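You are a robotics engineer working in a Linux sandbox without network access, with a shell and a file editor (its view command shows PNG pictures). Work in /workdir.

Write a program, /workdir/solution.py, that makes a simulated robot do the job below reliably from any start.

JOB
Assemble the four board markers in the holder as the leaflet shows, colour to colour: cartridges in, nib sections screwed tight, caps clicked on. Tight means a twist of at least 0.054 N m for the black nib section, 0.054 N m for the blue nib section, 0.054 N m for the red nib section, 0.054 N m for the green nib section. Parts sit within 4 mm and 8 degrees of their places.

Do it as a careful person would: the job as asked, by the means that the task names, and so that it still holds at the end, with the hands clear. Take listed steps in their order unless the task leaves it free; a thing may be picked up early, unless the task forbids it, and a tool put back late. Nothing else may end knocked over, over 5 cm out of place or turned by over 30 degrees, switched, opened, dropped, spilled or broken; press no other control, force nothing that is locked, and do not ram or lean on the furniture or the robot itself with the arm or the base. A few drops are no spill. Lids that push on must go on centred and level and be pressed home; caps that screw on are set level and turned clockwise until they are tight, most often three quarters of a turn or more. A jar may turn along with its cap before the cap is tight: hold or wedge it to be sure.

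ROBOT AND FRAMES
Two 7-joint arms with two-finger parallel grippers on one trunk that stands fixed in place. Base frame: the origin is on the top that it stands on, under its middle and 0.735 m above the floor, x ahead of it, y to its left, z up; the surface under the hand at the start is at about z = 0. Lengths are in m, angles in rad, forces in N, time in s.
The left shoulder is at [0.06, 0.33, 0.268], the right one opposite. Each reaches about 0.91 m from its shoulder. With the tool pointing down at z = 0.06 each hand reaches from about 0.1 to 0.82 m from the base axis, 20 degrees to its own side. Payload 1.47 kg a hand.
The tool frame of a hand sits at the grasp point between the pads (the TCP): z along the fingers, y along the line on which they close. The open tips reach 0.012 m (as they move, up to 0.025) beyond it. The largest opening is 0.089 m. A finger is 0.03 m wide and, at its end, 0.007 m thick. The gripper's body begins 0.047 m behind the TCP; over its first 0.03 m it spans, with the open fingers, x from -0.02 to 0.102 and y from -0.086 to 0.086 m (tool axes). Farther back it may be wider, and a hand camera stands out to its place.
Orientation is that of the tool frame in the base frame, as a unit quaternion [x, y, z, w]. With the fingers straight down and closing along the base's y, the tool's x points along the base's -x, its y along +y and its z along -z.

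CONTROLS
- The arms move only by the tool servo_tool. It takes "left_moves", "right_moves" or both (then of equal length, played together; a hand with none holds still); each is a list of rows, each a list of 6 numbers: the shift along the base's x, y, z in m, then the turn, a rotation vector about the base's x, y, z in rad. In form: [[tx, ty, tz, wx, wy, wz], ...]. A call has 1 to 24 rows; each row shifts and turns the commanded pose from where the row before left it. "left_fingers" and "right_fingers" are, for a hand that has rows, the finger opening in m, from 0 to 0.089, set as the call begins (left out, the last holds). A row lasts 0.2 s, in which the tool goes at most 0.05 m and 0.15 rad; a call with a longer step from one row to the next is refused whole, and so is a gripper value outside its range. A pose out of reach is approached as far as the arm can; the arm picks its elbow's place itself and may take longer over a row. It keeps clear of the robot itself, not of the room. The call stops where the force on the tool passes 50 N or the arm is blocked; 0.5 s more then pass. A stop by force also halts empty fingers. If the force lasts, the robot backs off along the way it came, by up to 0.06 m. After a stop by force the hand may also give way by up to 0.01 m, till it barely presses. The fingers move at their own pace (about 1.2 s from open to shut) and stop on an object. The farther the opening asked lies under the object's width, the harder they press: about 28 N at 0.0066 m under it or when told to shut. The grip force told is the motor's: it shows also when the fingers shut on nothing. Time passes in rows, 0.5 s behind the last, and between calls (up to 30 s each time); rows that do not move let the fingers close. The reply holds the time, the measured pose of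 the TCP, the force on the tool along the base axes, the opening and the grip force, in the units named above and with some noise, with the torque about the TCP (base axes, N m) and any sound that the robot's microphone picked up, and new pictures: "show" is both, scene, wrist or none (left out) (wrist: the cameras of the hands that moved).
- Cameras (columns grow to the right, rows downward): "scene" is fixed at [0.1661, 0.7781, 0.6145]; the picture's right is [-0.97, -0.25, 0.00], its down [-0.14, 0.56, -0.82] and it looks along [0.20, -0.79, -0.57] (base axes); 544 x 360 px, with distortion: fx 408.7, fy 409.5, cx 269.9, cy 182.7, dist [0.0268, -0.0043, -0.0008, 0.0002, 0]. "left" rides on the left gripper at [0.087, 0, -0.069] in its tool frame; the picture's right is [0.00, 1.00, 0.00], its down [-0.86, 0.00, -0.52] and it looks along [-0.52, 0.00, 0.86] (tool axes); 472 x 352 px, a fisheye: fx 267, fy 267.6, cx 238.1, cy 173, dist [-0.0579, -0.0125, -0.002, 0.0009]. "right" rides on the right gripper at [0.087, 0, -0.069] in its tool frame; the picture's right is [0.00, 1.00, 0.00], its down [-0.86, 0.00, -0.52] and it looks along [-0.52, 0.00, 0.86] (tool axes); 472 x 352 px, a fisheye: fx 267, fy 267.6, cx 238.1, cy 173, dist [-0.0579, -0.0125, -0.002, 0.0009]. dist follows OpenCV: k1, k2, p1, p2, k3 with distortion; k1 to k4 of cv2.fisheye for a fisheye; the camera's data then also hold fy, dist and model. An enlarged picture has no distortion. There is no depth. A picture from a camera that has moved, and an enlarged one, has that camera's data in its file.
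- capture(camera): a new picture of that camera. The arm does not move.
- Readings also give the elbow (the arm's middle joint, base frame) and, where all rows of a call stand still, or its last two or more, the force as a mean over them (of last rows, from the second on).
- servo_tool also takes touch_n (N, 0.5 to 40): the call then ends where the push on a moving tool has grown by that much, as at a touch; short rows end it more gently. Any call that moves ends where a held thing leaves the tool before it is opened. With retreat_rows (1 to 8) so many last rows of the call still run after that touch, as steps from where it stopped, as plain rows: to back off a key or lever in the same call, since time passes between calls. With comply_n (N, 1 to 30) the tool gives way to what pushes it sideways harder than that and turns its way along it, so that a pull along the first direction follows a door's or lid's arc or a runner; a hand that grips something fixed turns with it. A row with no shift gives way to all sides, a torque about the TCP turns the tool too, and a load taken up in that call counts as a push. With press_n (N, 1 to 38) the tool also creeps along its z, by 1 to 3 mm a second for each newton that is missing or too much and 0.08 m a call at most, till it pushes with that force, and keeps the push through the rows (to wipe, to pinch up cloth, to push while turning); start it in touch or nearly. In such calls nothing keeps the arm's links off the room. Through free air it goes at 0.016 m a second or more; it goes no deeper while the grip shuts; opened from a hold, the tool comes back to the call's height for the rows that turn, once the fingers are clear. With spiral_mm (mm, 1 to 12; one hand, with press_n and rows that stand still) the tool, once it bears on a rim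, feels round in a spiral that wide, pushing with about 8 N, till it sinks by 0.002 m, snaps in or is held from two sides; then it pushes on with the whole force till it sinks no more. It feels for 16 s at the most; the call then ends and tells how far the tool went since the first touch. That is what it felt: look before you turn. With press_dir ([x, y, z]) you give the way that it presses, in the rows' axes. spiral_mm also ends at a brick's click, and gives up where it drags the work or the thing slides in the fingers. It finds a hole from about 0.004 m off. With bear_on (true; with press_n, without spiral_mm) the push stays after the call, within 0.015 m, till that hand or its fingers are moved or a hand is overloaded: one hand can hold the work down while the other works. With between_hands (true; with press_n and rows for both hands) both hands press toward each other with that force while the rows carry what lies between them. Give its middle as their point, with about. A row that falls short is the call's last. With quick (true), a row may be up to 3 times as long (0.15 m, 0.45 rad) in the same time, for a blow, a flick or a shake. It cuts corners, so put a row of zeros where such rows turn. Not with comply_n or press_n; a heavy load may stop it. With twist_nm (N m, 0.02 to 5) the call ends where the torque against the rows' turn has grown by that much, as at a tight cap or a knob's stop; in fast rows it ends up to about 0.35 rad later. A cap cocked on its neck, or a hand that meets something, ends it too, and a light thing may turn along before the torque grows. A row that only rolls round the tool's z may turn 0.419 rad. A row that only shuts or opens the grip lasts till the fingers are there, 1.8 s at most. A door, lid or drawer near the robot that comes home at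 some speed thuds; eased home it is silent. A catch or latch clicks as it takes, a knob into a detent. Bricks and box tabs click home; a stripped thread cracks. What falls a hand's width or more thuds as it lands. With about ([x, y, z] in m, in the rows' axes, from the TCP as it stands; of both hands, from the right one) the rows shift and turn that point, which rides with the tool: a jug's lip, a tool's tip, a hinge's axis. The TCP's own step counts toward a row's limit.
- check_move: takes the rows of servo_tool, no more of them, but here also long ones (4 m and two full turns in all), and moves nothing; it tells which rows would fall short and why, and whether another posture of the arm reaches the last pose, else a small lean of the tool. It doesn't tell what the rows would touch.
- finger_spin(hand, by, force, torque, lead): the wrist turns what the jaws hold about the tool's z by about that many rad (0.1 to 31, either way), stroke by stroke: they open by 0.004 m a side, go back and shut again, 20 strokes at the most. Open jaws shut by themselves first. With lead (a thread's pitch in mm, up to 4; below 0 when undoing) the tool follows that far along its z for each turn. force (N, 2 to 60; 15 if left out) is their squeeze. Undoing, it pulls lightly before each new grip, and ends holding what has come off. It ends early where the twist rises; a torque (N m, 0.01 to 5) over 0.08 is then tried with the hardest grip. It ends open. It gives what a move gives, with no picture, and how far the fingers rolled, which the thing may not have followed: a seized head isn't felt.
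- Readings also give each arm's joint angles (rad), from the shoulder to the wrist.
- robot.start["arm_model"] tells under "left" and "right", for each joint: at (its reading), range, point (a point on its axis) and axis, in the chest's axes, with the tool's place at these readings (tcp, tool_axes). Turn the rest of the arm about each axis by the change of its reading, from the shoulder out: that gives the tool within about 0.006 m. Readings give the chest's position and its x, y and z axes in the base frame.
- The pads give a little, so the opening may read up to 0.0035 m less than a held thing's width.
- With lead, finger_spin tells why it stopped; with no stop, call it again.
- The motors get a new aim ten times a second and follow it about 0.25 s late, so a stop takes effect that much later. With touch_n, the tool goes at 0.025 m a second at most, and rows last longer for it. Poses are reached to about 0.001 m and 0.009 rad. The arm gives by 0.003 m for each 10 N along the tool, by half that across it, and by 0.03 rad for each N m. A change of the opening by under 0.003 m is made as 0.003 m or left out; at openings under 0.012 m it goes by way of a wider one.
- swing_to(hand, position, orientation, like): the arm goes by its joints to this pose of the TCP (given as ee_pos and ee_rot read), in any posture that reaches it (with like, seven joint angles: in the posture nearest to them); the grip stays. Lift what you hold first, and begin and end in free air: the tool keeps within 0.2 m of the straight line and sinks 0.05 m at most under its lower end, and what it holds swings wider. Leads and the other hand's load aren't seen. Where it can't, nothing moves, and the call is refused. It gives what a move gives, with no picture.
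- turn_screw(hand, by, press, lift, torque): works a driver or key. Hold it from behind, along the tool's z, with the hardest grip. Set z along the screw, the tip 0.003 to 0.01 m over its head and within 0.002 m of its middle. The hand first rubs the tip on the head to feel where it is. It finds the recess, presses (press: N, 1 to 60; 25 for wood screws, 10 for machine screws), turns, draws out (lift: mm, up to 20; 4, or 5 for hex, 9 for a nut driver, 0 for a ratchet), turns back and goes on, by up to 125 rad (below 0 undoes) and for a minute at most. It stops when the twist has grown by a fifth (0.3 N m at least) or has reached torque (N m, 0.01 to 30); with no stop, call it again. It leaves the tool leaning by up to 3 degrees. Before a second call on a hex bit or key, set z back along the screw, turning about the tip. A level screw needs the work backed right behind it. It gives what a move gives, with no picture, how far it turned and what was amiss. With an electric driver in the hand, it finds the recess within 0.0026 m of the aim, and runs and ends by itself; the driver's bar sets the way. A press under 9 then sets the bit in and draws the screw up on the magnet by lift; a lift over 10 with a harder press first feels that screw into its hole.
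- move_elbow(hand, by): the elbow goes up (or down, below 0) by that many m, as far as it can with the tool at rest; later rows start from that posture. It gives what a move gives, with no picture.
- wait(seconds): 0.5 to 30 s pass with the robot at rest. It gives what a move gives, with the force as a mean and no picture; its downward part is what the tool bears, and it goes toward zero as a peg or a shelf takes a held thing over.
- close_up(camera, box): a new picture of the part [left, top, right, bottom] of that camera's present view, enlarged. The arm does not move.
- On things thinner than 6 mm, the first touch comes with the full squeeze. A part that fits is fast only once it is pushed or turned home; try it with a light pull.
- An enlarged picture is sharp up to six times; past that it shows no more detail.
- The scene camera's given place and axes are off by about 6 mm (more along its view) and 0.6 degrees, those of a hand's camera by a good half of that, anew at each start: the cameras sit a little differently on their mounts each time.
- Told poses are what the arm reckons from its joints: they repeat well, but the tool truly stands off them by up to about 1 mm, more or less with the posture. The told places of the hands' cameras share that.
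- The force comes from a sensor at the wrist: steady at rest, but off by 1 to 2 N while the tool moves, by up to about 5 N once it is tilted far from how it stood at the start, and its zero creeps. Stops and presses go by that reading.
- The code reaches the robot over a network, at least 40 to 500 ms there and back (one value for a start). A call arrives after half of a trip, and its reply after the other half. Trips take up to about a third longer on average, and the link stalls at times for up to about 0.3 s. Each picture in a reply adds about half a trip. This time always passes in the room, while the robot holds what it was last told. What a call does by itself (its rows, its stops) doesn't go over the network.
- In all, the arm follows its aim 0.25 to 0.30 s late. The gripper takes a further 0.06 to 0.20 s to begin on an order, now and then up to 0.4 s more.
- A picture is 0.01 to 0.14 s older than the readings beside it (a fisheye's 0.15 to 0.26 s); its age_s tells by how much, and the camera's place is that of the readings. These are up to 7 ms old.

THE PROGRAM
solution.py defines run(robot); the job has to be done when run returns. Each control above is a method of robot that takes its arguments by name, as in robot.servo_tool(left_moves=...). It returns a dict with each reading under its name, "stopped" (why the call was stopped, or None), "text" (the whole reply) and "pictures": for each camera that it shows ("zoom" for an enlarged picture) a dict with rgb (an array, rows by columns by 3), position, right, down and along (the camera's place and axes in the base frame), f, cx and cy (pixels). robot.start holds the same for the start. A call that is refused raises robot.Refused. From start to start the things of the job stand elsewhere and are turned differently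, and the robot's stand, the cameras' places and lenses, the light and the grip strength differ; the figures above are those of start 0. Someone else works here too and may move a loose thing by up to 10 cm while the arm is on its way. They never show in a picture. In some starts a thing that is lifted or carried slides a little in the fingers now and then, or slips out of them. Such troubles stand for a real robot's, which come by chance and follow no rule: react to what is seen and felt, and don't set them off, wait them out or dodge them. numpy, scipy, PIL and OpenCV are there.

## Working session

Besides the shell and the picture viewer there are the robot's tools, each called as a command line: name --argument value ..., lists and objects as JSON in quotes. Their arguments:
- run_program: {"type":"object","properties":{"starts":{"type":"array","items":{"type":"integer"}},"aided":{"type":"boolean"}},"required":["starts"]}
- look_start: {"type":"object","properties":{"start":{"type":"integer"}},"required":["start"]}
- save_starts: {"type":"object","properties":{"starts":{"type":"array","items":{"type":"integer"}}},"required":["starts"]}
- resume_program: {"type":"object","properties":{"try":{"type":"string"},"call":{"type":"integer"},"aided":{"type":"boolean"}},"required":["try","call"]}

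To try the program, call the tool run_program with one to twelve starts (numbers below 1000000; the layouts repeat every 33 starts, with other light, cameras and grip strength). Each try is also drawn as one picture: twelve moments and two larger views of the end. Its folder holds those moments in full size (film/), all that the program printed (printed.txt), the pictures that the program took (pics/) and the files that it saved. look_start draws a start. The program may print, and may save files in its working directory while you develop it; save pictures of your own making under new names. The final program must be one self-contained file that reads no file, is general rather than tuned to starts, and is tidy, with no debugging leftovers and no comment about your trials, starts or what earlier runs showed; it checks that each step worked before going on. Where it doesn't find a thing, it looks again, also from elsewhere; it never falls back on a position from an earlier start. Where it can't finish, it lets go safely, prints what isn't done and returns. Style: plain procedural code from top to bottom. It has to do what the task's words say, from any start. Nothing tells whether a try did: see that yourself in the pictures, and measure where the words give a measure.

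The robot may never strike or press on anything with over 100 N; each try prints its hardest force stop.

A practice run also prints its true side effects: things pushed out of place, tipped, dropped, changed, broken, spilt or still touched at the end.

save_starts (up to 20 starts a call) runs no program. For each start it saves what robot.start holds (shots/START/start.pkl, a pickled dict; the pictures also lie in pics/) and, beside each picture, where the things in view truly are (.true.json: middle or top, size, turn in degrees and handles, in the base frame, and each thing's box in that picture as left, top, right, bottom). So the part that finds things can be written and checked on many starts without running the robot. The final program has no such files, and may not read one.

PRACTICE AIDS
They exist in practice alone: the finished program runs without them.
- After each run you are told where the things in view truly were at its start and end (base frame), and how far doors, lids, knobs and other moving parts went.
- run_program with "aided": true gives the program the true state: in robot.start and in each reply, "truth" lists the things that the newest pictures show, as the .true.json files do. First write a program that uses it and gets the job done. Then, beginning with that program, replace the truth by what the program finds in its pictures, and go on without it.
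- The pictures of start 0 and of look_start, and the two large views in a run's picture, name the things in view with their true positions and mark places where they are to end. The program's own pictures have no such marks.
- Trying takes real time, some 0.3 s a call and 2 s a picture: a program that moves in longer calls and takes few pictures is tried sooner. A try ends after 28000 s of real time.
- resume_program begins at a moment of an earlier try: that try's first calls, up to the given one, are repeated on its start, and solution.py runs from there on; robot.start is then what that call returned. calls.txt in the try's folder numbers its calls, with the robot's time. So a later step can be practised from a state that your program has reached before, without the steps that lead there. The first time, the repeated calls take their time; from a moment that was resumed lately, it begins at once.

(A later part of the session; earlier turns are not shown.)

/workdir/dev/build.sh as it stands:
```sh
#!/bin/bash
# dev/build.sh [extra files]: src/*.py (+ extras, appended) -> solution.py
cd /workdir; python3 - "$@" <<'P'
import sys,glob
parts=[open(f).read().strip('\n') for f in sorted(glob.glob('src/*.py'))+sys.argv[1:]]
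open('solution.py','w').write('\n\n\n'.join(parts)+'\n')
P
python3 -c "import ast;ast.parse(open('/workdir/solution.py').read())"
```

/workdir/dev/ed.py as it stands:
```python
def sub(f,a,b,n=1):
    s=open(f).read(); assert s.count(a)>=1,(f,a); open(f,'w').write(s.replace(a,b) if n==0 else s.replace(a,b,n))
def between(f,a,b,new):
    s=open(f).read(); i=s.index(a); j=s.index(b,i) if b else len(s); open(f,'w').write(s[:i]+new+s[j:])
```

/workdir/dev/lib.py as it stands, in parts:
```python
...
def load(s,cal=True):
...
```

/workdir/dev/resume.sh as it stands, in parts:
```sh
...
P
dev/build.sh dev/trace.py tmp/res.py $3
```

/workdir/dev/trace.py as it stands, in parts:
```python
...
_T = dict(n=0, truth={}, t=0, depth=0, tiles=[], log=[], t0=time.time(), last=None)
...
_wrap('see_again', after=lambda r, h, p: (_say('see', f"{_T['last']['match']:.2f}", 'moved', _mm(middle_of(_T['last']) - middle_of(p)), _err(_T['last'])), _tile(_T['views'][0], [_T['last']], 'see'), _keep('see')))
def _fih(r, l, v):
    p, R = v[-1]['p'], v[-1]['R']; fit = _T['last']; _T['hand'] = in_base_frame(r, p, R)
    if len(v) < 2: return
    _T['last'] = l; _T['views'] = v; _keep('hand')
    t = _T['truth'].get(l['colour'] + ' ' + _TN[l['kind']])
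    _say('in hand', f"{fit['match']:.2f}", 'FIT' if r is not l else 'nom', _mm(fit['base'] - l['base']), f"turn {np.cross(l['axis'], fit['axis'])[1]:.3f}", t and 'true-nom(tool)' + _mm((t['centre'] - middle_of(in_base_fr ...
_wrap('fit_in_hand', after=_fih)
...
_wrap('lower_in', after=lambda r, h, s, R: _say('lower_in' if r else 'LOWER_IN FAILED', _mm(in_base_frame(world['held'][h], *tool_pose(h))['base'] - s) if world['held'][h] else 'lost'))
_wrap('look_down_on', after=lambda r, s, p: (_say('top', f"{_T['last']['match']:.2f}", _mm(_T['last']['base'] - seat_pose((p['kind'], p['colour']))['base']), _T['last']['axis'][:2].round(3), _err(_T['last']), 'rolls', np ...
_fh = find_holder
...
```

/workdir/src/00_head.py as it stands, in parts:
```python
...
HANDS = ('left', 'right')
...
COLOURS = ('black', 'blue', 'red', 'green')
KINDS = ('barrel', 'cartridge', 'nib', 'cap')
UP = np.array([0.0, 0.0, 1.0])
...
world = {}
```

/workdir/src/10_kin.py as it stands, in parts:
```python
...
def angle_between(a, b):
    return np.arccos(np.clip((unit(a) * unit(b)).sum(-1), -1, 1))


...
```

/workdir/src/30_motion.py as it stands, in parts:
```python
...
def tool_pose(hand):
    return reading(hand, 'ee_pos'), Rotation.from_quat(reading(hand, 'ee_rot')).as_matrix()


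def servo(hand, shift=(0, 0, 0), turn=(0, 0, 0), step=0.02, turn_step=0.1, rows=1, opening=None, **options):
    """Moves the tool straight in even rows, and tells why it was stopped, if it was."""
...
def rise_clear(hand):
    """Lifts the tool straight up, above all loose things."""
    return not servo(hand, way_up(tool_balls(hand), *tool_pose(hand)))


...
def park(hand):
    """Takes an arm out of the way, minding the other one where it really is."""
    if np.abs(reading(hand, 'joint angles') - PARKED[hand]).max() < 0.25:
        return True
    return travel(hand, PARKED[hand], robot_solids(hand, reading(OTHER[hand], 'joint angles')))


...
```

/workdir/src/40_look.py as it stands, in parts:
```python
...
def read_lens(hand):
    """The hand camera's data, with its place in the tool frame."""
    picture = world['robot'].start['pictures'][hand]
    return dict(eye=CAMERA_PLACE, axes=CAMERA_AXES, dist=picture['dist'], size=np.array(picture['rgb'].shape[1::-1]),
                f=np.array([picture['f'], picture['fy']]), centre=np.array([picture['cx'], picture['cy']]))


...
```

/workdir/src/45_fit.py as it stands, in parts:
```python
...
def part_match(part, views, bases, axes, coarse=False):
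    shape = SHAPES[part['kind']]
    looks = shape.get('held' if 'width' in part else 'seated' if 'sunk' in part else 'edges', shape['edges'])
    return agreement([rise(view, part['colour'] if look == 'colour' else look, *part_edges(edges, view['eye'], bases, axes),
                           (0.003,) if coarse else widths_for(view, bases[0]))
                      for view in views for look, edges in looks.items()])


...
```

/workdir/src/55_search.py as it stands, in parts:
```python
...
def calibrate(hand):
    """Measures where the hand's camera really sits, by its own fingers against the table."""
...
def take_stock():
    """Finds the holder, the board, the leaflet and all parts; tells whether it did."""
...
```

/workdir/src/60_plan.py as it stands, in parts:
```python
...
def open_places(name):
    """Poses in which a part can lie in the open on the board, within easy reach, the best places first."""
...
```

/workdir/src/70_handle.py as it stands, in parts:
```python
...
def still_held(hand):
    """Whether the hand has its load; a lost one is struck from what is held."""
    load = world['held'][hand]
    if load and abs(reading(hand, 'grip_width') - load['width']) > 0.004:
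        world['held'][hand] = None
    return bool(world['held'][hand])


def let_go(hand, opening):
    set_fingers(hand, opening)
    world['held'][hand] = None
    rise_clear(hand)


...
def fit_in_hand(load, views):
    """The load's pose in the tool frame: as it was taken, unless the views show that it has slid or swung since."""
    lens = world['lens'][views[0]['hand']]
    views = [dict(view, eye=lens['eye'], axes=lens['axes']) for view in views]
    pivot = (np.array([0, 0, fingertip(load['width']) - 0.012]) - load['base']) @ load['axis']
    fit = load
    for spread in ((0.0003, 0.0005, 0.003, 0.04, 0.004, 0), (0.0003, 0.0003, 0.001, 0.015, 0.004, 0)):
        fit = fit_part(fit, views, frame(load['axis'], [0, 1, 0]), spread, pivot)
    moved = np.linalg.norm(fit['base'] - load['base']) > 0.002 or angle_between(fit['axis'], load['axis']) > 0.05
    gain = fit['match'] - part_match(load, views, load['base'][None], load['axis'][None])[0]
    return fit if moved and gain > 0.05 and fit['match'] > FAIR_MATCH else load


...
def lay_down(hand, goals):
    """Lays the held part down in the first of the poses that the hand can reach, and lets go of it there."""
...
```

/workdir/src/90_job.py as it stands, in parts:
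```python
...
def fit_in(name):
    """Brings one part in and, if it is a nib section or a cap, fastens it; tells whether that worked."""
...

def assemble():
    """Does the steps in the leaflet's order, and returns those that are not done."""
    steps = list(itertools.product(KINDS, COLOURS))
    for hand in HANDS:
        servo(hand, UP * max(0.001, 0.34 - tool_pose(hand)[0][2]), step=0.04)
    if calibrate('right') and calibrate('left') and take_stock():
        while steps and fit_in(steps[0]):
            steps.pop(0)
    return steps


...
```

```bash
cd /workdir; cat > tmp/yaw.py <<'E'
import pickle,sys
for run in sys.argv[1:]:
    K=pickle.load(open(f'/workdir/runs/{run}/kept.pkl','rb')); first={}
    for n,tag,part,views,T in K:
        if tag=='top' and part['kind']=='nib' and part['match']>.5:
            c=part['colour']; rel=T[c+' nib section']['yaw']-T[c+' barrel']['yaw']; first.setdefault(c,rel)
            print(run,n,c,'rel',rel,'turned mod 360:',(first[c]-rel+180)%360-180,'barrel',T[c+' barrel']['yaw'],T[c+' nib section']['centre'][2])
E
python3 tmp/yaw.py 034_start8 032_start8 032_start11
```

```text
034_start8 469 black rel 167.0 turned mod 360: 0.0 barrel -73.0 0.128
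034_start8 578 black rel 167.0 turned mod 360: 0.0 barrel -45.0 0.122
034_start8 636 blue rel 1.0 turned mod 360: 0.0 barrel -136.0 0.128
034_start8 745 blue rel 1.0 turned mod 360: 0.0 barrel -125.0 0.122
034_start8 792 red rel -40.0 turned mod 360: 0.0 barrel -93.0 0.128
034_start8 897 red rel -41.0 turned mod 360: 1.0 barrel -63.0 0.122
034_start8 950 green rel -17.0 turned mod 360: 0.0 barrel -103.0 0.128
034_start8 1059 green rel -17.0 turned mod 360: 0.0 barrel -88.0 0.122
032_start8 910 black rel 117.0 turned mod 360: 0.0 barrel -72.0 0.128
032_start8 1004 black rel 117.0 turned mod 360: 0.0 barrel -171.0 0.122
032_start11 549 black rel 183.0 turned mod 360: 0.0 barrel -119.0 0.128
032_start11 641 black rel -177.0 turned mod 360: 0.0 barrel 146.0 0.122
032_start11 686 blue rel 136.0 turned mod 360: 0.0 barrel -104.0 0.128
032_start11 806 blue rel 138.0 turned mod 360: -2.0 barrel -167.0 0.122
```

```bash
cd /workdir
python3 - <<'E'
exec(open('dev/ed.py').read())
f='src/70_handle.py'
sub(f,"angle_between(fit['axis'], load['axis']) > 0.05","angle_between(fit['axis'], load['axis']) > 0.12")
f='src/90_job.py'
between(f,'def assemble',None,'''def assemble(steps):
    """Does the steps in their order, and strikes off each one that is done."""
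    for hand in HANDS:
        servo(hand, UP * max(0.001, 0.34 - tool_pose(hand)[0][2]), step=0.04)
    if calibrate('right') and calibrate('left') and take_stock():
        while steps and fit_in(steps[0]):
            steps.pop(0)


def withdraw(hand):
    """Puts down what the hand may still hold, and takes it out of the way."""
    load = world['held'][hand]
    if still_held(hand):
        lay_down(hand, open_places((load['kind'], load['colour'])))
    if still_held(hand):
        servo(hand, -UP * tool_pose(hand)[0][2], step=0.005, touch_n=3)
        let_go(hand, load['width'] + 0.01)
    rise_clear(hand)
    park(hand)


def run(robot):
    world.update(robot=robot, reading=robot.start, heard='', parts={}, held=dict.fromkeys(HANDS),
                 chance=np.random.default_rng(0))
    world['lens'] = {hand: read_lens(hand) for hand in HANDS}
    steps = list(itertools.product(KINDS, COLOURS))
    try:
        assemble(steps)
    except robot.Refused as refusal:
        print('The robot refused a call:', refusal)
    for hand in HANDS:
        withdraw(hand)
    if steps:
        print('Not done:', ', '.join(f'{colour} {kind}' for kind, colour in steps))
    else:
        print('All four markers are assembled.')
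''')
f='dev/trace.py'
sub(f,"'rolls', np.round(s['rolls'], 1), s['hand'])","'rolls', np.round(s['rolls'], 1), s['hand'], _rel(p))")
sub(f,"def _fih(","""def _rel(p):
    a, b = (_T['truth'].get(p['colour'] + n) for n in (' nib section', ' barrel'))
    if p['kind'] != 'nib' or not (a and b): return ''
    rel = a['yaw'] - b['yaw']; return f"rel {(_T.setdefault('rel' + p['colour'], rel) - rel + 180) % 360 - 180:.0f}"
def _fih(""")
sub(f,"""f"{fit['match']:.2f}", 'FIT'""","""f"{fit['match']:.2f}/{part_match(l, [dict(w, **{k: world['lens'][w['hand']][k] for k in ('eye', 'axes')}) for w in v], l['base'][None], l['axis'][None])[0]:.2f}", 'FIT'""")
E
cat > dev/odd.py <<'E'
"""dev/odd.py runs/NNN* : the unusual lines of traces"""
import sys,re,glob
for d in sys.argv[1:]:
    L=open(d+'/trace.txt').read().split('\n'); out=[]; step=''; sp=0
    for l in L:
        if '==' in l: step=l.split('== ')[1]; continue
        odd=re.search(r'[A-Z]{3,}|Traceback|Error|File|False|failed|gone|None$|thud|crack|force on|blocked|left the tool',l) and 'true-nom' not in l and not (l.endswith('None') and 'in hand' in l and 'FIT' not in l)
        m=re.search(r'true-nom\(tool\)\(([^)]*)\) tilt(\d+)',l)
        if m and (max(abs(float(x)) for x in m[1].split())>1.6 or int(m[2])>3 or 'FIT' in l): odd=True
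        m=re.search(r'(?:see|confirm|top|stands).*err\(([^)]*)\)',l)
        if m and max(abs(float(x)) for x in m[1].split())>1.9: odd=True
        m=re.search(r'rel (-?\d+)',l)
        if m and abs(int(m[1]))>4: odd=True
        if ' went ' in l: sp+=1; odd=odd or 'it sank' not in l
        if odd:
            if step: out.append('  -- '+step); step=''
            out.append('  '+re.sub(r' +',' ',l)[:150])
    print(d,L[-2],'spirals',sp,'|',open(d+'/printed.txt').read().strip()[:50]); print('\n'.join(out[:int(__import__('os').environ.get('N',22))]))
E
dev/build.sh dev/trace.py; df -h /workdir | tail -1; du -sh runs/034_start8
```

```text
/dev/vda        252G  3.1G   79G   4% /
65M	runs/034_start8
```

run_program --starts '[0,1,3,4,5,7,9,15,16,17,18,19]' --aided true

```text
start 0: the program ran to its end; ended at 2347 s after 1490 calls; force stops 0; side effects: none; picture: runs/035_start0/film.png
truly, at the start (base frame, m): marker holder middle [0.345, -0.037, 0.024], turned -171.0 degrees; black barrel middle [0.487, 0.215, 0.055], turned -90.0 degrees; black ink cartridge middle [0.487, 0.015, 0.06], turned -90.0 degrees; blue barrel middle [0.487, 0.315, 0.055], turned -90.0 degrees; blue ink cartridge middle [0.487, -0.085, 0.06], turned -90.0 degrees; red barrel middle [0.487, 0.165, 0.055], turned -90.0 degrees; red ink cartridge middle [0.487, 0.065, 0.06], turned -90.0 degrees; green barrel middle [0.487, 0.265, 0.055], turned -90.0 degrees; green ink cartridge middle [0.487, -0.035, 0.06], turned -90.0 degrees; black nib section middle [0.23, 0.109, 0.017], turned -118.0 degrees; black marker cap middle [0.422, -0.141, 0.019], turned -150.0 degrees; blue nib section middle [0.429, 0.143, 0.017], turned -126.0 degrees; blue marker cap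 middle [0.328, 0.322, 0.019], turned -140.0 degrees; red nib section middle [0.178, 0.093, 0.009], turned 35.0 degrees; red marker cap middle [0.289, 0.123, 0.019], turned -175.0 degrees; green nib section middle [0.274, 0.338, 0.017], turned 179.0 degrees
truly, at the end (base frame, m): marker holder middle [0.346, -0.037, 0.024], turned -171.0 degrees; black barrel middle [0.42, -0.026, 0.061], turned -97.0 degrees; black ink cartridge middle [0.421, -0.026, 0.07], turned -67.0 degrees; blue barrel middle [0.371, -0.033, 0.061], turned -113.0 degrees; blue ink cartridge middle [0.371, -0.034, 0.07], turned -52.0 degrees; red barrel middle [0.321, -0.041, 0.061], turned -82.0 degrees; red ink cartridge middle [0.321, -0.041, 0.07], turned -51.0 degrees; green barrel middle [0.271, -0.049, 0.061], turned -53.0 degrees; green ink cartridge middle [0.272, -0.049, 0.07], turned -83.0 degrees; black nib section middle [0.42, -0.026, 0.122], turned 96.0 degrees; black marker cap middle [0.42, -0.026, 0.136], turned 78.0 degrees; blue nib section middle [0.371, -0.033, 0.122], turned 96.0 degrees; blue marker cap middle [0.371, -0.033, 0.136], turned 75.0 degrees; red nib section middle [0.321, -0.041, 0.122], turned -177.0 degrees; red marker cap middle [0.321, -0.041, 0.136], turned 74.0 degrees; green nib section middle [0.271, -0.049, 0.122], turned -99.0 degrees
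All four markers are assembled.

start 1: the program ran to its end; ended at 2098 s after 1406 calls; force stops 0; side effects: none; picture: runs/035_start1/film.png
truly, at the start (base frame, m): marker holder middle [0.367, 0.075, 0.024], turned -90.0 degrees; black barrel middle [0.487, 0.215, 0.055], turned -90.0 degrees; black ink cartridge middle [0.487, 0.015, 0.06], turned -90.0 degrees; blue barrel middle [0.487, 0.315, 0.055], turned -90.0 degrees; blue ink cartridge middle [0.487, -0.085, 0.06], turned -90.0 degrees; red barrel middle [0.487, 0.165, 0.055], turned -90.0 degrees; red ink cartridge middle [0.487, 0.065, 0.06], turned -90.0 degrees; green barrel middle [0.487, 0.265, 0.055], turned -90.0 degrees; green ink cartridge middle [0.487, -0.035, 0.06], turned -90.0 degrees; black nib section middle [0.306, 0.247, 0.017], turned 110.0 degrees; black marker cap middle [0.309, 0.013, 0.019], turned -73.0 degrees; blue nib section middle [0.181, 0.3, 0.009], turned -170.0 degrees; blue marker cap middle [0.307, 0.316, 0.019], turned -105.0 degrees; red nib section middle [0.133, 0.166, 0.009], turned -84.0 degrees; red marker cap middle [0.318, -0.068, 0.019], turned -72.0 degrees; green nib section middle [0.349, 0.313, 0.017], turned -40.0 degrees
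truly, at the end (base frame, m): marker holder middle [0.368, 0.075, 0.024], turned -90.0 degrees; black barrel middle [0.369, 0.15, 0.061], turned 55.0 degrees; black ink cartridge middle [0.369, 0.15, 0.07], turned 55.0 degrees; blue barrel middle [0.368, 0.1, 0.061], turned 3.0 degrees; blue ink cartridge middle [0.368, 0.1, 0.07], turned -43.0 degrees; red barrel middle [0.368, 0.049, 0.061], turned -19.0 degrees; red ink cartridge middle [0.368, 0.05, 0.07], turned 57.0 degrees; green barrel middle [0.368, 0.0, 0.061], turned 36.0 degrees; green ink cartridge middle [0.368, -0.001, 0.07], turned 46.0 degrees; black nib section middle [0.369, 0.15, 0.122], turned -156.0 degrees; black marker cap middle [0.369, 0.15, 0.136], turned 9.0 degrees; blue nib section middle [0.368, 0.1, 0.122], turned 170.0 degrees; blue marker cap middle [0.368, 0.1, 0.136], turned 180.0 degrees; red nib section middle [0.368, 0.049, 0.122], turned 165.0 degrees; red marker cap middle [0.368, 0.049, 0.136], turned -2.0 degrees; green nib section middle [0.368, 0.0, 0.122], turned 7.0 degrees
All four markers are assembled.

start 3: the program ran to its end; ended at 1539 s after 957 calls; force stops 0; side effects: none; picture: runs/035_start3/film.png
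truly, at the start (base frame, m): marker holder middle [0.293, -0.015, 0.024], turned -86.0 degrees; black barrel middle [0.487, 0.215, 0.055], turned -90.0 degrees; black ink cartridge middle [0.487, 0.015, 0.06], turned -90.0 degrees; blue barrel middle [0.487, 0.315, 0.055], turned -90.0 degrees; blue ink cartridge middle [0.487, -0.085, 0.06], turned -90.0 degrees; red barrel middle [0.487, 0.165, 0.055], turned -90.0 degrees; red ink cartridge middle [0.487, 0.065, 0.06], turned -90.0 degrees; green barrel middle [0.487, 0.265, 0.055], turned -90.0 degrees; green ink cartridge middle [0.487, -0.035, 0.06], turned -90.0 degrees; black nib section middle [0.323, 0.127, 0.017], turned 89.0 degrees; black marker cap middle [0.295, 0.212, 0.019], turned -144.0 degrees; blue nib section middle [0.145, 0.125, 0.009], turned -50.0 degrees; blue marker cap middle [0.444, 0.112, 0.019], turned 162.0 degrees; red nib section middle [0.159, 0.016, 0.009], turned -99.0 degrees; red marker cap middle [0.202, 0.26, 0.019], turned 142.0 degrees; green nib section middle [0.36, 0.25, 0.017], turned -18.0 degrees
truly, at the end (base frame, m): marker holder middle [0.294, -0.016, 0.024], turned -86.0 degrees; black barrel middle [0.289, 0.058, 0.061], turned -69.0 degrees; black ink cartridge middle [0.289, 0.058, 0.07], turned -86.0 degrees; blue barrel middle [0.291, 0.008, 0.061], turned 17.0 degrees; blue ink cartridge middle [0.292, 0.008, 0.07], turned -73.0 degrees; red barrel middle [0.296, -0.041, 0.061], turned 22.0 degrees; red ink cartridge middle [0.296, -0.041, 0.07], turned 82.0 degrees; green barrel middle [0.299, -0.09, 0.061], turned -151.0 degrees; green ink cartridge middle [0.299, -0.091, 0.07], turned -91.0 degrees; black nib section middle [0.289, 0.058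, 0.122], turned 66.0 degrees; black marker cap middle [0.295, 0.212, 0.019], turned -144.0 degrees; blue nib section middle [0.291, 0.008, 0.122], turned -58.0 degrees; blue marker cap middle [0.444, 0.112, 0.019], turned 162.0 degrees; red nib section middle [0.296, -0.041, 0.122], turned -4.0 degrees; red marker cap middle [0.202, 0.26, 0.019], turned 142.0 degrees; green nib section middle [0.362, -0.038, 0.017], turned -1.0 degrees
Not done: green nib, black cap, blue cap, red cap, green cap

start 4: the program ran to its end; ended at 2258 s after 1448 calls; force stops 0; side effects: none; picture: runs/035_start4/film.png
truly, at the start (base frame, m): marker holder middle [0.408, 0.113, 0.024], turned -86.0 degrees; black barrel middle [0.487, 0.215, 0.055], turned -90.0 degrees; black ink cartridge middle [0.487, 0.015, 0.06], turned -90.0 degrees; blue barrel middle [0.487, 0.315, 0.055], turned -90.0 degrees; blue ink cartridge middle [0.487, -0.085, 0.06], turned -90.0 degrees; red barrel middle [0.487, 0.165, 0.055], turned -90.0 degrees; red ink cartridge middle [0.487, 0.065, 0.06], turned -90.0 degrees; green barrel middle [0.487, 0.265, 0.055], turned -90.0 degrees; green ink cartridge middle [0.487, -0.035, 0.06], turned -90.0 degrees; black nib section middle [0.213, 0.2, 0.017], turned 132.0 degrees; black marker cap middle [0.348, 0.226, 0.019], turned 2.0 degrees; blue nib section middle [0.334, 0.318, 0.017], turned 30.0 degrees; blue marker cap middle [0.252, 0.019, 0.019], turned 10.0 degrees; red nib section middle [0.317, 0.099, 0.017], turned -64.0 degrees; red marker cap middle [0.157, 0.265, 0.011], turned 37.0 degrees; green nib section middle [0.231, 0.113, 0.017], turned 24.0 degrees
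truly, at the end (base frame, m): marker holder middle [0.409, 0.113, 0.024], turned -86.0 degrees; black barrel middle [0.404, 0.187, 0.061], turned -62.0 degrees; black ink cartridge middle [0.404, 0.187, 0.07], turned -75.0 degrees; blue barrel middle [0.408, 0.137, 0.061], turned -172.0 degrees; blue ink cartridge middle [0.408, 0.137, 0.07], turned -22.0 degrees; red barrel middle [0.411, 0.087, 0.061], turned -146.0 degrees; red ink cartridge middle [0.411, 0.087, 0.07], turned -56.0 degrees; green barrel middle [0.414, 0.037, 0.061], turned -75.0 degrees; green ink cartridge middle [0.414, 0.037, 0.07], turned -15.0 degrees; black nib section middle [0.404, 0.187, 0.122], turned 88.0 degrees; black marker cap middle [0.404, 0.187, 0.136], turned 43.0 degrees; blue nib section middle [0.407, 0.137, 0.122], turned -67.0 degrees; blue marker cap middle [0.408, 0.137, 0.138], turned -178.0 degrees; red nib section middle [0.411, 0.087, 0.122], turned -99.0 degrees; red marker cap middle [0.411, 0.087, 0.136], turned 31.0 degrees; green nib section middle [0.414, 0.037, 0.122], turned -106.0 degrees
All four markers are assembled.

start 5: the program ran to its end; ended at 2415 s after 1341 calls; force stops 0; side effects: none; picture: runs/035_start5/film.png
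truly, at the start (base frame, m): marker holder middle [0.332, 0.475, 0.024], turned -23.0 degrees; black barrel middle [0.487, 0.515, 0.055], turned -90.0 degrees; black ink cartridge middle [0.487, 0.315, 0.06], turned -90.0 degrees; blue barrel middle [0.487, 0.615, 0.055], turned -90.0 degrees; blue ink cartridge middle [0.487, 0.215, 0.06], turned -90.0 degrees; red barrel middle [0.487, 0.465, 0.055], turned -90.0 degrees; red ink cartridge middle [0.487, 0.365, 0.06], turned -90.0 degrees; green barrel middle [0.487, 0.565, 0.055], turned -90.0 degrees; green ink cartridge middle [0.487, 0.265, 0.06], turned -90.0 degrees; black nib section middle [0.293, 0.296, 0.017], turned -84.0 degrees; black marker cap middle [0.345, 0.325, 0.019], turned -142.0 degrees; blue nib section middle [0.072, 0.61, 0.009], turned 100.0 degrees; blue marker cap middle [0.36, 0.636, 0.019], turned -176.0 degrees; red nib section middle [0.419, 0.609, 0.017], turned 101.0 degrees; red marker cap middle [0.421, 0.211, 0.019], turned 94.0 degrees; green nib section middle [0.165, 0.465, 0.009], turned -141.0 degrees
truly, at the end (base frame, m): marker holder middle [0.333, 0.476, 0.024], turned -23.0 degrees; black barrel middle [0.265, 0.506, 0.061], turned 48.0 degrees; black ink cartridge middle [0.265, 0.506, 0.07], turned 18.0 degrees; blue barrel middle [0.311, 0.486, 0.061], turned -96.0 degrees; blue ink cartridge middle [0.311, 0.486, 0.07], turned 24.0 degrees; red barrel middle [0.356, 0.466, 0.061], turned -43.0 degrees; green barrel middle [0.402, 0.446, 0.061], turned 137.0 degrees; green ink cartridge middle [0.403, 0.446, 0.07], turned 167.0 degrees; black nib section middle [0.265, 0.506, 0.122], turned 142.0 degrees; black marker cap middle [0.265, 0.506, 0.136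], turned 134.0 degrees; blue nib section middle [0.311, 0.486, 0.122], turned 62.0 degrees; blue marker cap middle [0.311, 0.486, 0.136], turned 57.0 degrees; red nib section middle [0.356, 0.466, 0.122], turned 107.0 degrees; red marker cap middle [0.356, 0.466, 0.136], turned 90.0 degrees; green nib section middle [0.402, 0.446, 0.122], turned 26.0 degrees; green marker cap middle [0.402, 0.446, 0.136], turned -73.0 degrees
All four markers are assembled.

start 7: the program ran to its end; ended at 2169 s after 1461 calls; force stops 0; side effects: none; picture: runs/035_start7/film.png
truly, at the start (base frame, m): marker holder middle [0.381, 0.119, 0.024], turned -90.0 degrees; black barrel middle [0.487, 0.265, 0.055], turned -90.0 degrees; black ink cartridge middle [0.487, 0.065, 0.06], turned -90.0 degrees; blue barrel middle [0.487, 0.365, 0.055], turned -90.0 degrees; blue ink cartridge middle [0.487, -0.035, 0.06], turned -90.0 degrees; red barrel middle [0.487, 0.215, 0.055], turned -90.0 degrees; red ink cartridge middle [0.487, 0.115, 0.06], turned -90.0 degrees; green barrel middle [0.487, 0.315, 0.055], turned -90.0 degrees; green ink cartridge middle [0.487, 0.015, 0.06], turned -90.0 degrees; black nib section middle [0.258, 0.154, 0.017], turned 161.0 degrees; black marker cap middle [0.185, 0.074, 0.015], turned 150.0 degrees; blue nib section middle [0.372, 0.339, 0.017], turned 72.0 degrees; blue marker cap middle [0.453, 0.265, 0.019], turned -2.0 degrees; red nib section middle [0.072, 0.179, 0.009], turned 131.0 degrees; red marker cap middle [0.306, 0.236, 0.019], turned -138.0 degrees; green nib section middle [0.212, 0.263, 0.017], turned -59.0 degrees
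truly, at the end (base frame, m): marker holder middle [0.382, 0.119, 0.024], turned -90.0 degrees; black barrel middle [0.382, 0.194, 0.061], turned -75.0 degrees; black ink cartridge middle [0.382, 0.194, 0.07], turned -58.0 degrees; blue barrel middle [0.382, 0.144, 0.061], turned -126.0 degrees; blue ink cartridge middle [0.382, 0.143, 0.07], turned -36.0 degrees; red barrel middle [0.382, 0.094, 0.061], turned -83.0 degrees; red ink cartridge middle [0.382, 0.094, 0.07], turned 52.0 degrees; green barrel middle [0.383, 0.043, 0.061], turned 45.0 degrees; green ink cartridge middle [0.382, 0.043, 0.07], turned 105.0 degrees; black nib section middle [0.382, 0.194, 0.122], turned 121.0 degrees; black marker cap middle [0.382, 0.194, 0.136], turned -12.0 degrees; blue nib section middle [0.382, 0.144, 0.122], turned -97.0 degrees; blue marker cap middle [0.382, 0.144, 0.136], turned 31.0 degrees; red nib section middle [0.382, 0.094, 0.122], turned -157.0 degrees; red marker cap middle [0.382, 0.094, 0.136], turned -155.0 degrees; green nib section middle [0.383, 0.043, 0.122], turned 75.0 degrees
All four markers are assembled.

start 9: the program ran to its end; ended at 2508 s after 1658 calls; force stops 0; side effects: none; picture: runs/035_start9/film.png
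truly, at the start (base frame, m): marker holder middle [0.252, 0.11, 0.024], turned 88.0 degrees; black barrel middle [0.437, 0.215, 0.055], turned -90.0 degrees; black ink cartridge middle [0.437, 0.015, 0.06], turned -90.0 degrees; blue barrel middle [0.437, 0.315, 0.055], turned -90.0 degrees; blue ink cartridge middle [0.437, -0.085, 0.06], turned -90.0 degrees; red barrel middle [0.437, 0.165, 0.055], turned -90.0 degrees; red ink cartridge middle [0.437, 0.065, 0.06], turned -90.0 degrees; green barrel middle [0.437, 0.265, 0.055], turned -90.0 degrees; green ink cartridge middle [0.437, -0.035, 0.06], turned -90.0 degrees; black nib section middle [0.284, 0.354, 0.017], turned 125.0 degrees; black marker cap middle [0.299, -0.121, 0.019], turned -108.0 degrees; blue nib section middle [0.126, -0.019, 0.01], turned -92.0 degrees; blue marker cap middle [0.281, 0.257, 0.019], turned -179.0 degrees; red nib section middle [0.4, 0.12, 0.017], turned -13.0 degrees; red marker cap middle [0.231, 0.246, 0.019], turned 171.0 degrees; green nib section middle [0.375, 0.267, 0.017], turned 57.0 degrees
truly, at the end (base frame, m): marker holder middle [0.253, 0.109, 0.024], turned 88.0 degrees; black barrel middle [0.251, 0.034, 0.061], turned -140.0 degrees; black ink cartridge middle [0.251, 0.035, 0.07], turned -69.0 degrees; blue barrel middle [0.252, 0.084, 0.061], turned 15.0 degrees; blue ink cartridge middle [0.252, 0.084, 0.07], turned 57.0 degrees; red barrel middle [0.254, 0.134, 0.061], turned 34.0 degrees; red ink cartridge middle [0.254, 0.134, 0.07], turned 35.0 degrees; green barrel middle [0.255, 0.184, 0.061], turned -90.0 degrees; green ink cartridge middle [0.255, 0.184, 0.07], turned -150.0 degrees; black nib section middle [0.251, 0.034, 0.122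], turned 21.0 degrees; black marker cap middle [0.251, 0.034, 0.136], turned -14.0 degrees; blue nib section middle [0.252, 0.084, 0.122], turned -179.0 degrees; blue marker cap middle [0.252, 0.084, 0.136], turned 44.0 degrees; red nib section middle [0.254, 0.134, 0.122], turned 164.0 degrees; red marker cap middle [0.231, 0.246, 0.019], turned 171.0 degrees; green nib section middle [0.255, 0.184, 0.122], turned 75.0 degrees
Not done: red cap, green cap

start 15: the program ran to its end; ended at 2248 s after 1502 calls; force stops 0; side effects: none; picture: runs/035_start15/film.png
truly, at the start (base frame, m): marker holder middle [0.35, 0.083, 0.024], turned -92.0 degrees; black barrel middle [0.474, 0.22, 0.055], turned -92.0 degrees; black ink cartridge middle [0.468, 0.02, 0.06], turned -92.0 degrees; blue barrel middle [0.477, 0.319, 0.055], turned -92.0 degrees; blue ink cartridge middle [0.465, -0.08, 0.06], turned -92.0 degrees; red barrel middle [0.473, 0.17, 0.055], turned -92.0 degrees; red ink cartridge middle [0.47, 0.07, 0.06], turned -92.0 degrees; green barrel middle [0.476, 0.269, 0.055], turned -92.0 degrees; green ink cartridge middle [0.467, -0.03, 0.06], turned -92.0 degrees; black nib section middle [0.279, 0.323, 0.017], turned -132.0 degrees; black marker cap middle [0.306, -0.114, 0.019], turned -126.0 degrees; blue nib section middle [0.406, 0.078, 0.017], turned -59.0 degrees; blue marker cap middle [0.345, 0.264, 0.019], turned -148.0 degrees; red nib section middle [0.186, 0.055, 0.017], turned -167.0 degrees; red marker cap middle [0.194, 0.327, 0.019], turned -142.0 degrees; green nib section middle [0.165, 0.29, 0.01], turned 123.0 degrees
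truly, at the end (base frame, m): marker holder middle [0.351, 0.083, 0.024], turned -92.0 degrees; black barrel middle [0.354, 0.157, 0.061], turned 69.0 degrees; black ink cartridge middle [0.354, 0.158, 0.07], turned 25.0 degrees; blue barrel middle [0.352, 0.107, 0.061], turned 41.0 degrees; blue ink cartridge middle [0.352, 0.107, 0.07], turned 72.0 degrees; red barrel middle [0.351, 0.057, 0.061], turned 97.0 degrees; red ink cartridge middle [0.351, 0.057, 0.07], turned -71.0 degrees; green barrel middle [0.349, 0.007, 0.061], turned 79.0 degrees; green ink cartridge middle [0.349, 0.007, 0.07], turned 109.0 degrees; black nib section middle [0.354, 0.157, 0.122], turned -125.0 degrees; black marker cap middle [0.354, 0.157, 0.136], turned 45.0 degrees; blue nib section middle [0.352, 0.107, 0.122], turned -11.0 degrees; blue marker cap middle [0.352, 0.107, 0.136], turned -150.0 degrees; red nib section middle [0.351, 0.057, 0.122], turned -112.0 degrees; red marker cap middle [0.351, 0.057, 0.136], turned -179.0 degrees; green nib section middle [0.349, 0.007, 0.122], turned 66.0 degrees
All four markers are assembled.

start 16: the program ran to its end; ended at 1756 s after 1117 calls; force stops 0; side effects: none; picture: runs/035_start16/film.png
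truly, at the start (base frame, m): marker holder middle [0.41, 0.157, 0.024], turned -95.0 degrees; black barrel middle [0.487, 0.215, 0.055], turned -90.0 degrees; black ink cartridge middle [0.487, 0.015, 0.06], turned -90.0 degrees; blue barrel middle [0.487, 0.315, 0.055], turned -90.0 degrees; blue ink cartridge middle [0.487, -0.085, 0.06], turned -90.0 degrees; red barrel middle [0.487, 0.165, 0.055], turned -90.0 degrees; red ink cartridge middle [0.487, 0.065, 0.06], turned -90.0 degrees; green barrel middle [0.487, 0.265, 0.055], turned -90.0 degrees; green ink cartridge middle [0.487, -0.035, 0.06], turned -90.0 degrees; black nib section middle [0.32, 0.037, 0.017], turned 138.0 degrees; black marker cap middle [0.328, -0.123, 0.019], turned 64.0 degrees; blue nib section middle [0.312, 0.1, 0.017], turned -120.0 degrees; blue marker cap middle [0.264, -0.032, 0.019], turned 52.0 degrees; red nib section middle [0.23, 0.187, 0.017], turned -106.0 degrees; red marker cap middle [0.3, 0.257, 0.019], turned -61.0 degrees; green nib section middle [0.215, 0.242, 0.017], turned 153.0 degrees
truly, at the end (base frame, m): marker holder middle [0.411, 0.157, 0.024], turned -95.0 degrees; black barrel middle [0.418, 0.231, 0.061], turned 69.0 degrees; black ink cartridge middle [0.418, 0.231, 0.07], turned 110.0 degrees; blue barrel middle [0.413, 0.182, 0.061], turned 18.0 degrees; blue ink cartridge middle [0.414, 0.182, 0.07], turned 108.0 degrees; red barrel middle [0.346, 0.259, 0.018], turned -20.0 degrees; red ink cartridge middle [0.349, 0.267, 0.017], turned 159.0 degrees; green barrel middle [0.404, 0.082, 0.061], turned -109.0 degrees; green ink cartridge middle [0.405, 0.081, 0.07], turned -109.0 degrees; black nib section middle [0.418, 0.231, 0.122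], turned -169.0 degrees; black marker cap middle [0.328, -0.123, 0.019], turned 64.0 degrees; blue nib section middle [0.413, 0.182, 0.122], turned 4.0 degrees; blue marker cap middle [0.264, -0.032, 0.019], turned 52.0 degrees; red nib section middle [0.369, 0.322, 0.018], turned -20.0 degrees; red marker cap middle [0.298, 0.262, 0.019], turned 119.0 degrees; green nib section middle [0.216, 0.243, 0.017], turned 153.0 degrees
Not done: red nib, green nib, black cap, blue cap, red cap, green cap

start 17: the program ran to its end; ended at 2313 s after 1518 calls; force stops 0; side effects: none; picture: runs/035_start17/film.png
truly, at the start (base frame, m): marker holder middle [0.367, 0.075, 0.024], turned -90.0 degrees; black barrel middle [0.487, 0.215, 0.055], turned -90.0 degrees; black ink cartridge middle [0.487, 0.015, 0.06], turned -90.0 degrees; blue barrel middle [0.487, 0.315, 0.055], turned -90.0 degrees; blue ink cartridge middle [0.487, -0.085, 0.06], turned -90.0 degrees; red barrel middle [0.487, 0.165, 0.055], turned -90.0 degrees; red ink cartridge middle [0.487, 0.065, 0.06], turned -90.0 degrees; green barrel middle [0.487, 0.265, 0.055], turned -90.0 degrees; green ink cartridge middle [0.487, -0.035, 0.06], turned -90.0 degrees; black nib section middle [0.444, 0.018, 0.017], turned -85.0 degrees; black marker cap middle [0.444, -0.068, 0.019], turned 163.0 degrees; blue nib section middle [0.451, 0.243, 0.017], turned 21.0 degrees; blue marker cap middle [0.295, 0.352, 0.019], turned 165.0 degrees; red nib section middle [0.122, 0.054, 0.009], turned 119.0 degrees; red marker cap middle [0.244, 0.119, 0.019], turned -174.0 degrees; green nib section middle [0.206, 0.364, 0.017], turned 71.0 degrees
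truly, at the end (base frame, m): marker holder middle [0.368, 0.074, 0.024], turned -90.0 degrees; black barrel middle [0.369, 0.149, 0.061], turned 70.0 degrees; black ink cartridge middle [0.368, 0.149, 0.07], turned 50.0 degrees; blue barrel middle [0.368, 0.099, 0.061], turned 38.0 degrees; blue ink cartridge middle [0.368, 0.099, 0.07], turned 69.0 degrees; red barrel middle [0.369, 0.049, 0.061], turned 44.0 degrees; red ink cartridge middle [0.369, 0.049, 0.07], turned 105.0 degrees; green barrel middle [0.368, -0.001, 0.061], turned 26.0 degrees; green ink cartridge middle [0.369, -0.001, 0.07], turned 25.0 degrees; black nib section middle [0.369, 0.149, 0.122], turned -156.0 degrees; black marker cap middle [0.369, 0.149, 0.136], turned 46.0 degrees; blue nib section middle [0.368, 0.099, 0.122], turned 50.0 degrees; blue marker cap middle [0.368, 0.099, 0.136], turned -32.0 degrees; red nib section middle [0.369, 0.049, 0.122], turned 164.0 degrees; red marker cap middle [0.369, 0.049, 0.136], turned -149.0 degrees; green nib section middle [0.368, -0.001, 0.122], turned -22.0 degrees
All four markers are assembled.

start 18: the program ran to its end; ended at 2165 s after 1344 calls; force stops 0; side effects: none; picture: runs/035_start18/film.png
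truly, at the start (base frame, m): marker holder middle [0.374, 0.233, 0.024], turned 53.0 degrees; black barrel middle [0.487, 0.215, 0.055], turned -90.0 degrees; black ink cartridge middle [0.487, 0.015, 0.06], turned -90.0 degrees; blue barrel middle [0.487, 0.315, 0.055], turned -90.0 degrees; blue ink cartridge middle [0.487, -0.085, 0.06], turned -90.0 degrees; red barrel middle [0.487, 0.165, 0.055], turned -90.0 degrees; red ink cartridge middle [0.487, 0.065, 0.06], turned -90.0 degrees; green barrel middle [0.487, 0.265, 0.055], turned -90.0 degrees; green ink cartridge middle [0.487, -0.035, 0.06], turned -90.0 degrees; black nib section middle [0.231, 0.33, 0.017], turned 131.0 degrees; black marker cap middle [0.356, -0.061, 0.019], turned 68.0 degrees; blue nib section middle [0.41, -0.048, 0.017], turned -37.0 degrees; blue marker cap middle [0.257, -0.132, 0.019], turned 160.0 degrees; red nib section middle [0.149, 0.2, 0.009], turned -178.0 degrees; red marker cap middle [0.176, -0.016, 0.011], turned 59.0 degrees; green nib section middle [0.281, 0.08, 0.017], turned -80.0 degrees
truly, at the end (base frame, m): marker holder middle [0.374, 0.233, 0.024], turned 53.0 degrees; black barrel middle [0.329, 0.173, 0.061], turned -51.0 degrees; black ink cartridge middle [0.329, 0.173, 0.07], turned -53.0 degrees; blue barrel middle [0.359, 0.213, 0.061], turned -52.0 degrees; blue ink cartridge middle [0.359, 0.213, 0.07], turned -22.0 degrees; red barrel middle [0.389, 0.253, 0.061], turned -35.0 degrees; red ink cartridge middle [0.39, 0.253, 0.07], turned -16.0 degrees; green barrel middle [0.42, 0.293, 0.061], turned -47.0 degrees; green ink cartridge middle [0.421, 0.294, 0.07], turned -47.0 degrees; black nib section middle [0.329, 0.173, 0.122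], turned -10.0 degrees; black marker cap middle [0.329, 0.173, 0.136], turned -102.0 degrees; blue nib section middle [0.359, 0.213, 0.122], turned -23.0 degrees; blue marker cap middle [0.359, 0.213, 0.136], turned -32.0 degrees; red nib section middle [0.389, 0.253, 0.122], turned -49.0 degrees; red marker cap middle [0.389, 0.253, 0.136], turned -45.0 degrees; green nib section middle [0.42, 0.293, 0.122], turned 104.0 degrees
All four markers are assembled.

start 19: the program ran to its end; ended at 2178 s after 1370 calls; force stops 0; side effects: none; picture: runs/035_start19/film.png
truly, at the start (base frame, m): marker holder middle [0.346, 0.395, 0.024], turned -95.0 degrees; black barrel middle [0.487, 0.515, 0.055], turned -90.0 degrees; black ink cartridge middle [0.487, 0.315, 0.06], turned -90.0 degrees; blue barrel middle [0.487, 0.615, 0.055], turned -90.0 degrees; blue ink cartridge middle [0.487, 0.215, 0.06], turned -90.0 degrees; red barrel middle [0.487, 0.465, 0.055], turned -90.0 degrees; red ink cartridge middle [0.487, 0.365, 0.06], turned -90.0 degrees; green barrel middle [0.487, 0.565, 0.055], turned -90.0 degrees; green ink cartridge middle [0.487, 0.265, 0.06], turned -90.0 degrees; black nib section middle [0.223, 0.29, 0.017], turned -75.0 degrees; black marker cap middle [0.346, 0.252, 0.019], turned 159.0 degrees; blue nib section middle [0.208, 0.437, 0.017], turned -96.0 degrees; blue marker cap middle [0.495, 0.174, 0.019], turned -87.0 degrees; red nib section middle [0.401, 0.618, 0.017], turned 145.0 degrees; red marker cap middle [0.424, 0.265, 0.019], turned 119.0 degrees; green nib section middle [0.088, 0.536, 0.009], turned 158.0 degrees
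truly, at the end (base frame, m): marker holder middle [0.347, 0.395, 0.024], turned -95.0 degrees; black barrel middle [0.354, 0.471, 0.061], turned -26.0 degrees; black ink cartridge middle [0.355, 0.471, 0.07], turned -56.0 degrees; blue barrel middle [0.35, 0.421, 0.061], turned -51.0 degrees; blue ink cartridge middle [0.35, 0.421, 0.07], turned -21.0 degrees; red barrel middle [0.345, 0.37, 0.061], turned -97.0 degrees; red ink cartridge middle [0.345, 0.371, 0.07], turned -47.0 degrees; green barrel middle [0.341, 0.32, 0.061], turned -126.0 degrees; green ink cartridge middle [0.341, 0.32, 0.07], turned -36.0 degrees; black nib section middle [0.354, 0.471, 0.122], turned 169.0 degrees; black marker cap middle [0.354, 0.471, 0.136], turned 153.0 degrees; blue nib section middle [0.35, 0.421, 0.122], turned 10.0 degrees; blue marker cap middle [0.35, 0.421, 0.136], turned -47.0 degrees; red nib section middle [0.345, 0.37, 0.122], turned -24.0 degrees; red marker cap middle [0.345, 0.37, 0.136], turned 15.0 degrees; green nib section middle [0.341, 0.32, 0.122], turned -4.0 degrees
All four markers are assembled.
```

```bash
cd /workdir; N=30 python3 dev/odd.py runs/035_start{3,4,9,16}
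```

```text
runs/035_start3 957 real 1189 sim 1539.4 spirals 2 | Not done: green nib, black cap, blue cap, red cap,
  -- cartridge green
  403 in hand 0.50/0.37 FIT (-1.9 -0.1 1.6) turn -0.023 true-nom(tool)(-0.0 0.5 -0.4) tilt0
  406 ! servo went [-0.0029, -0.0019, -0.0634]
  -- nib red
  754 in hand 0.65/0.13 FIT (5.2 0.3 -0.1) turn 0.077 true-nom(tool)(1.4 0.4 -0.2) tilt1
  754 target 0.20 err(2.8 2.4 -0.1) tilt0 None
  755 LOOK_FOR_HOLDER (292.7 -14.3 39.7)
  776 in hand 0.70/0.62 FIT (-2.6 -0.2 3.1) turn -0.015 true-nom(tool)(-1.9 0.2 1.3) tilt6
  776 target 0.18 err(0.5 1.5 -0.8) tilt0 None
  -- nib green
  939 REFUSED swing_to it found no way there; nothing moved
  942 REFUSED swing_to it found no way there; nothing moved
  945 REFUSED swing_to it found no way there; nothing moved
  948 REFUSED swing_to it found no way there; nothing moved
  948 TRAVEL FAILED
  948 LAY_DOWN
  948 FAILED nib green
  948 LAY_DOWN
  951 ! servo heard: thud
runs/035_start4 1448 real 1571 sim 2258.1 spirals 0 | All four markers are assembled.
  -- nib red
  748 LAY_DOWN
  755 LOOK_FOR nib red
  -- cap black
  1095 LAY_DOWN
  1108 LOOK_FOR cap black
  1160 in hand 0.51/0.32 FIT (3.7 -0.1 0.3) turn 0.112 true-nom(tool)(-0.2 -0.4 -0.5) tilt1
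  -- cap blue
  1229 in hand 0.57/0.17 FIT (-5.0 0.4 -0.1) turn -0.121 true-nom(tool)(-0.2 0.2 -0.5) tilt1
  1251 ! servo stopped in row 7 (left hand): the force on the tool changed by as much as was asked; the commanded pose now li heard: snap
  -- cap red
  1270 REFUSED swing_to it found no way there; nothing moved
  1273 REFUSED swing_to it found no way there; nothing moved
  1276 REFUSED swing_to it found no way there; nothing moved
  1278 REFUSED swing_to it found no way there; nothing moved
  1278 TRAVEL FAILED
  1278 TAKE blocked
  1279 LOOK_FOR cap red
runs/035_start9 1658 real 1832 sim 2507.7 spirals 1 | Not done: red cap, green cap
  -- barrel green
  403 ! servo went [0.0023, -0.002, -0.0001]
  -- nib blue
  697 in hand 0.64/0.62 nom (-0.2 0.1 -0.2) turn -0.002 true-nom(tool)(-2.2 0.4 1.1) tilt3
  697 target 0.34 err(-0.7 -0.5 -0.5) tilt0 None
  698 LOOK_FOR_HOLDER (251.6 109.7 39.7)
  721 in hand 0.76/0.69 nom (-0.7 0.1 -0.0) turn -0.004 true-nom(tool)(-2.5 0.4 1.0) tilt3
  -- cap black
  1215 in hand 0.58/0.46 FIT (-1.7 0.2 1.9) turn -0.113 true-nom(tool)(0.3 -0.1 -0.3) tilt1
  -- cap red
  1334 REFUSED swing_to it found no way there; nothing moved
  1337 REFUSED swing_to it found no way there; nothing moved
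  1340 REFUSED swing_to it found no way there; nothing moved
  1343 REFUSED swing_to it found no way there; nothing moved
  1343 TRAVEL FAILED
  1343 TAKE blocked
  1344 LOOK_FOR cap red
  1375 REFUSED swing_to it found no way there; nothing moved
  1378 REFUSED swing_to it found no way there; nothing moved
  1381 REFUSED swing_to it found no way there; nothing moved
  1384 REFUSED swing_to it found no way there; nothing moved
  1384 TRAVEL FAILED
  1384 TAKE blocked
  1385 LOOK_FOR cap red
  1416 REFUSED swing_to it found no way there; nothing moved
  1419 REFUSED swing_to it found no way there; nothing moved
  1422 REFUSED swing_to it found no way there; nothing moved
  1425 REFUSED swing_to it found no way there; nothing moved
  1425 TRAVEL FAILED
  1425 TAKE blocked
runs/035_start16 1117 real 1413 sim 1755.9 spirals 5 | Not done: red nib, green nib, black cap, blue cap,
  -- barrel red
  276 in hand 0.66/0.41 FIT (-0.4 0.0 -2.1) turn -0.006 true-nom(tool)(-0.8 1.0 -0.0) tilt0
  -- barrel green
  312 ! servo went [0.0012, -0.0017, 0.001]
  -- cartridge red
  391 in hand 0.39/0.31 FIT (-1.3 -0.2 1.6) turn -0.013 true-nom(tool)(0.3 -1.1 -0.3) tilt0
  -- cartridge green
  418 target 0.36 err(-0.1 -1.0 -1.3) tilt0 None
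  419 LOOK_FOR_HOLDER (410.4 156.6 39.2)
  -- nib red
  802 in hand 0.59/0.44 FIT (4.9 0.1 -2.5) turn 0.065 true-nom(tool)(-0.3 -0.3 0.7) tilt1
  802 target 0.21 err(0.6 5.4 -0.9) tilt0 None
  803 LOOK_FOR_HOLDER (410.7 156.5 39.2)
  835 in hand 0.62/0.61 nom (0.9 -0.0 -1.1) turn 0.007 true-nom(tool)(-4.2 -0.5 3.6) tilt3
  835 target 0.24 err(2.4 1.0 -0.8) tilt0 None
  838 ! servo went [0.0011, 0.0022, 0.0]
  840 ! servo went [-0.0034, -0.0004, -0.0005]
  840 LOWER_IN FAILED (-1.3 2.3 6.1)
  841 LOOK_FOR_HOLDER (410.6 156.5 39.2)
  874 in hand 0.52/0.19 FIT (-3.7 0.2 2.0) turn -0.012 true-nom(tool)(-4.2 -0.3 3.7) tilt1
  874 target 0.24 err(-2.4 -1.0 -28.5) tilt1 None
  877 LOWER_IN FAILED (0.0 -0.3 27.3)
  878 LOOK_FOR_HOLDER (411.2 156.7 39.2)
  912 target 0.22 err(-0.5 -2.4 -28.3) tilt2 None
  915 LOWER_IN FAILED (0.5 -0.6 27.6)
  916 LAY_DOWN
  930 LOOK_FOR nib red
  976 in hand 0.56/0.33 FIT (5.6 -0.2 -2.3) turn 0.074 true-nom(tool)(-0.6 -0.2 1.5) tilt2
  976 target 0.27 err(2.1 -2.3 -27.6) tilt2 None
  977 LOOK_FOR_HOLDER (411.1 156.6 39.2)
```

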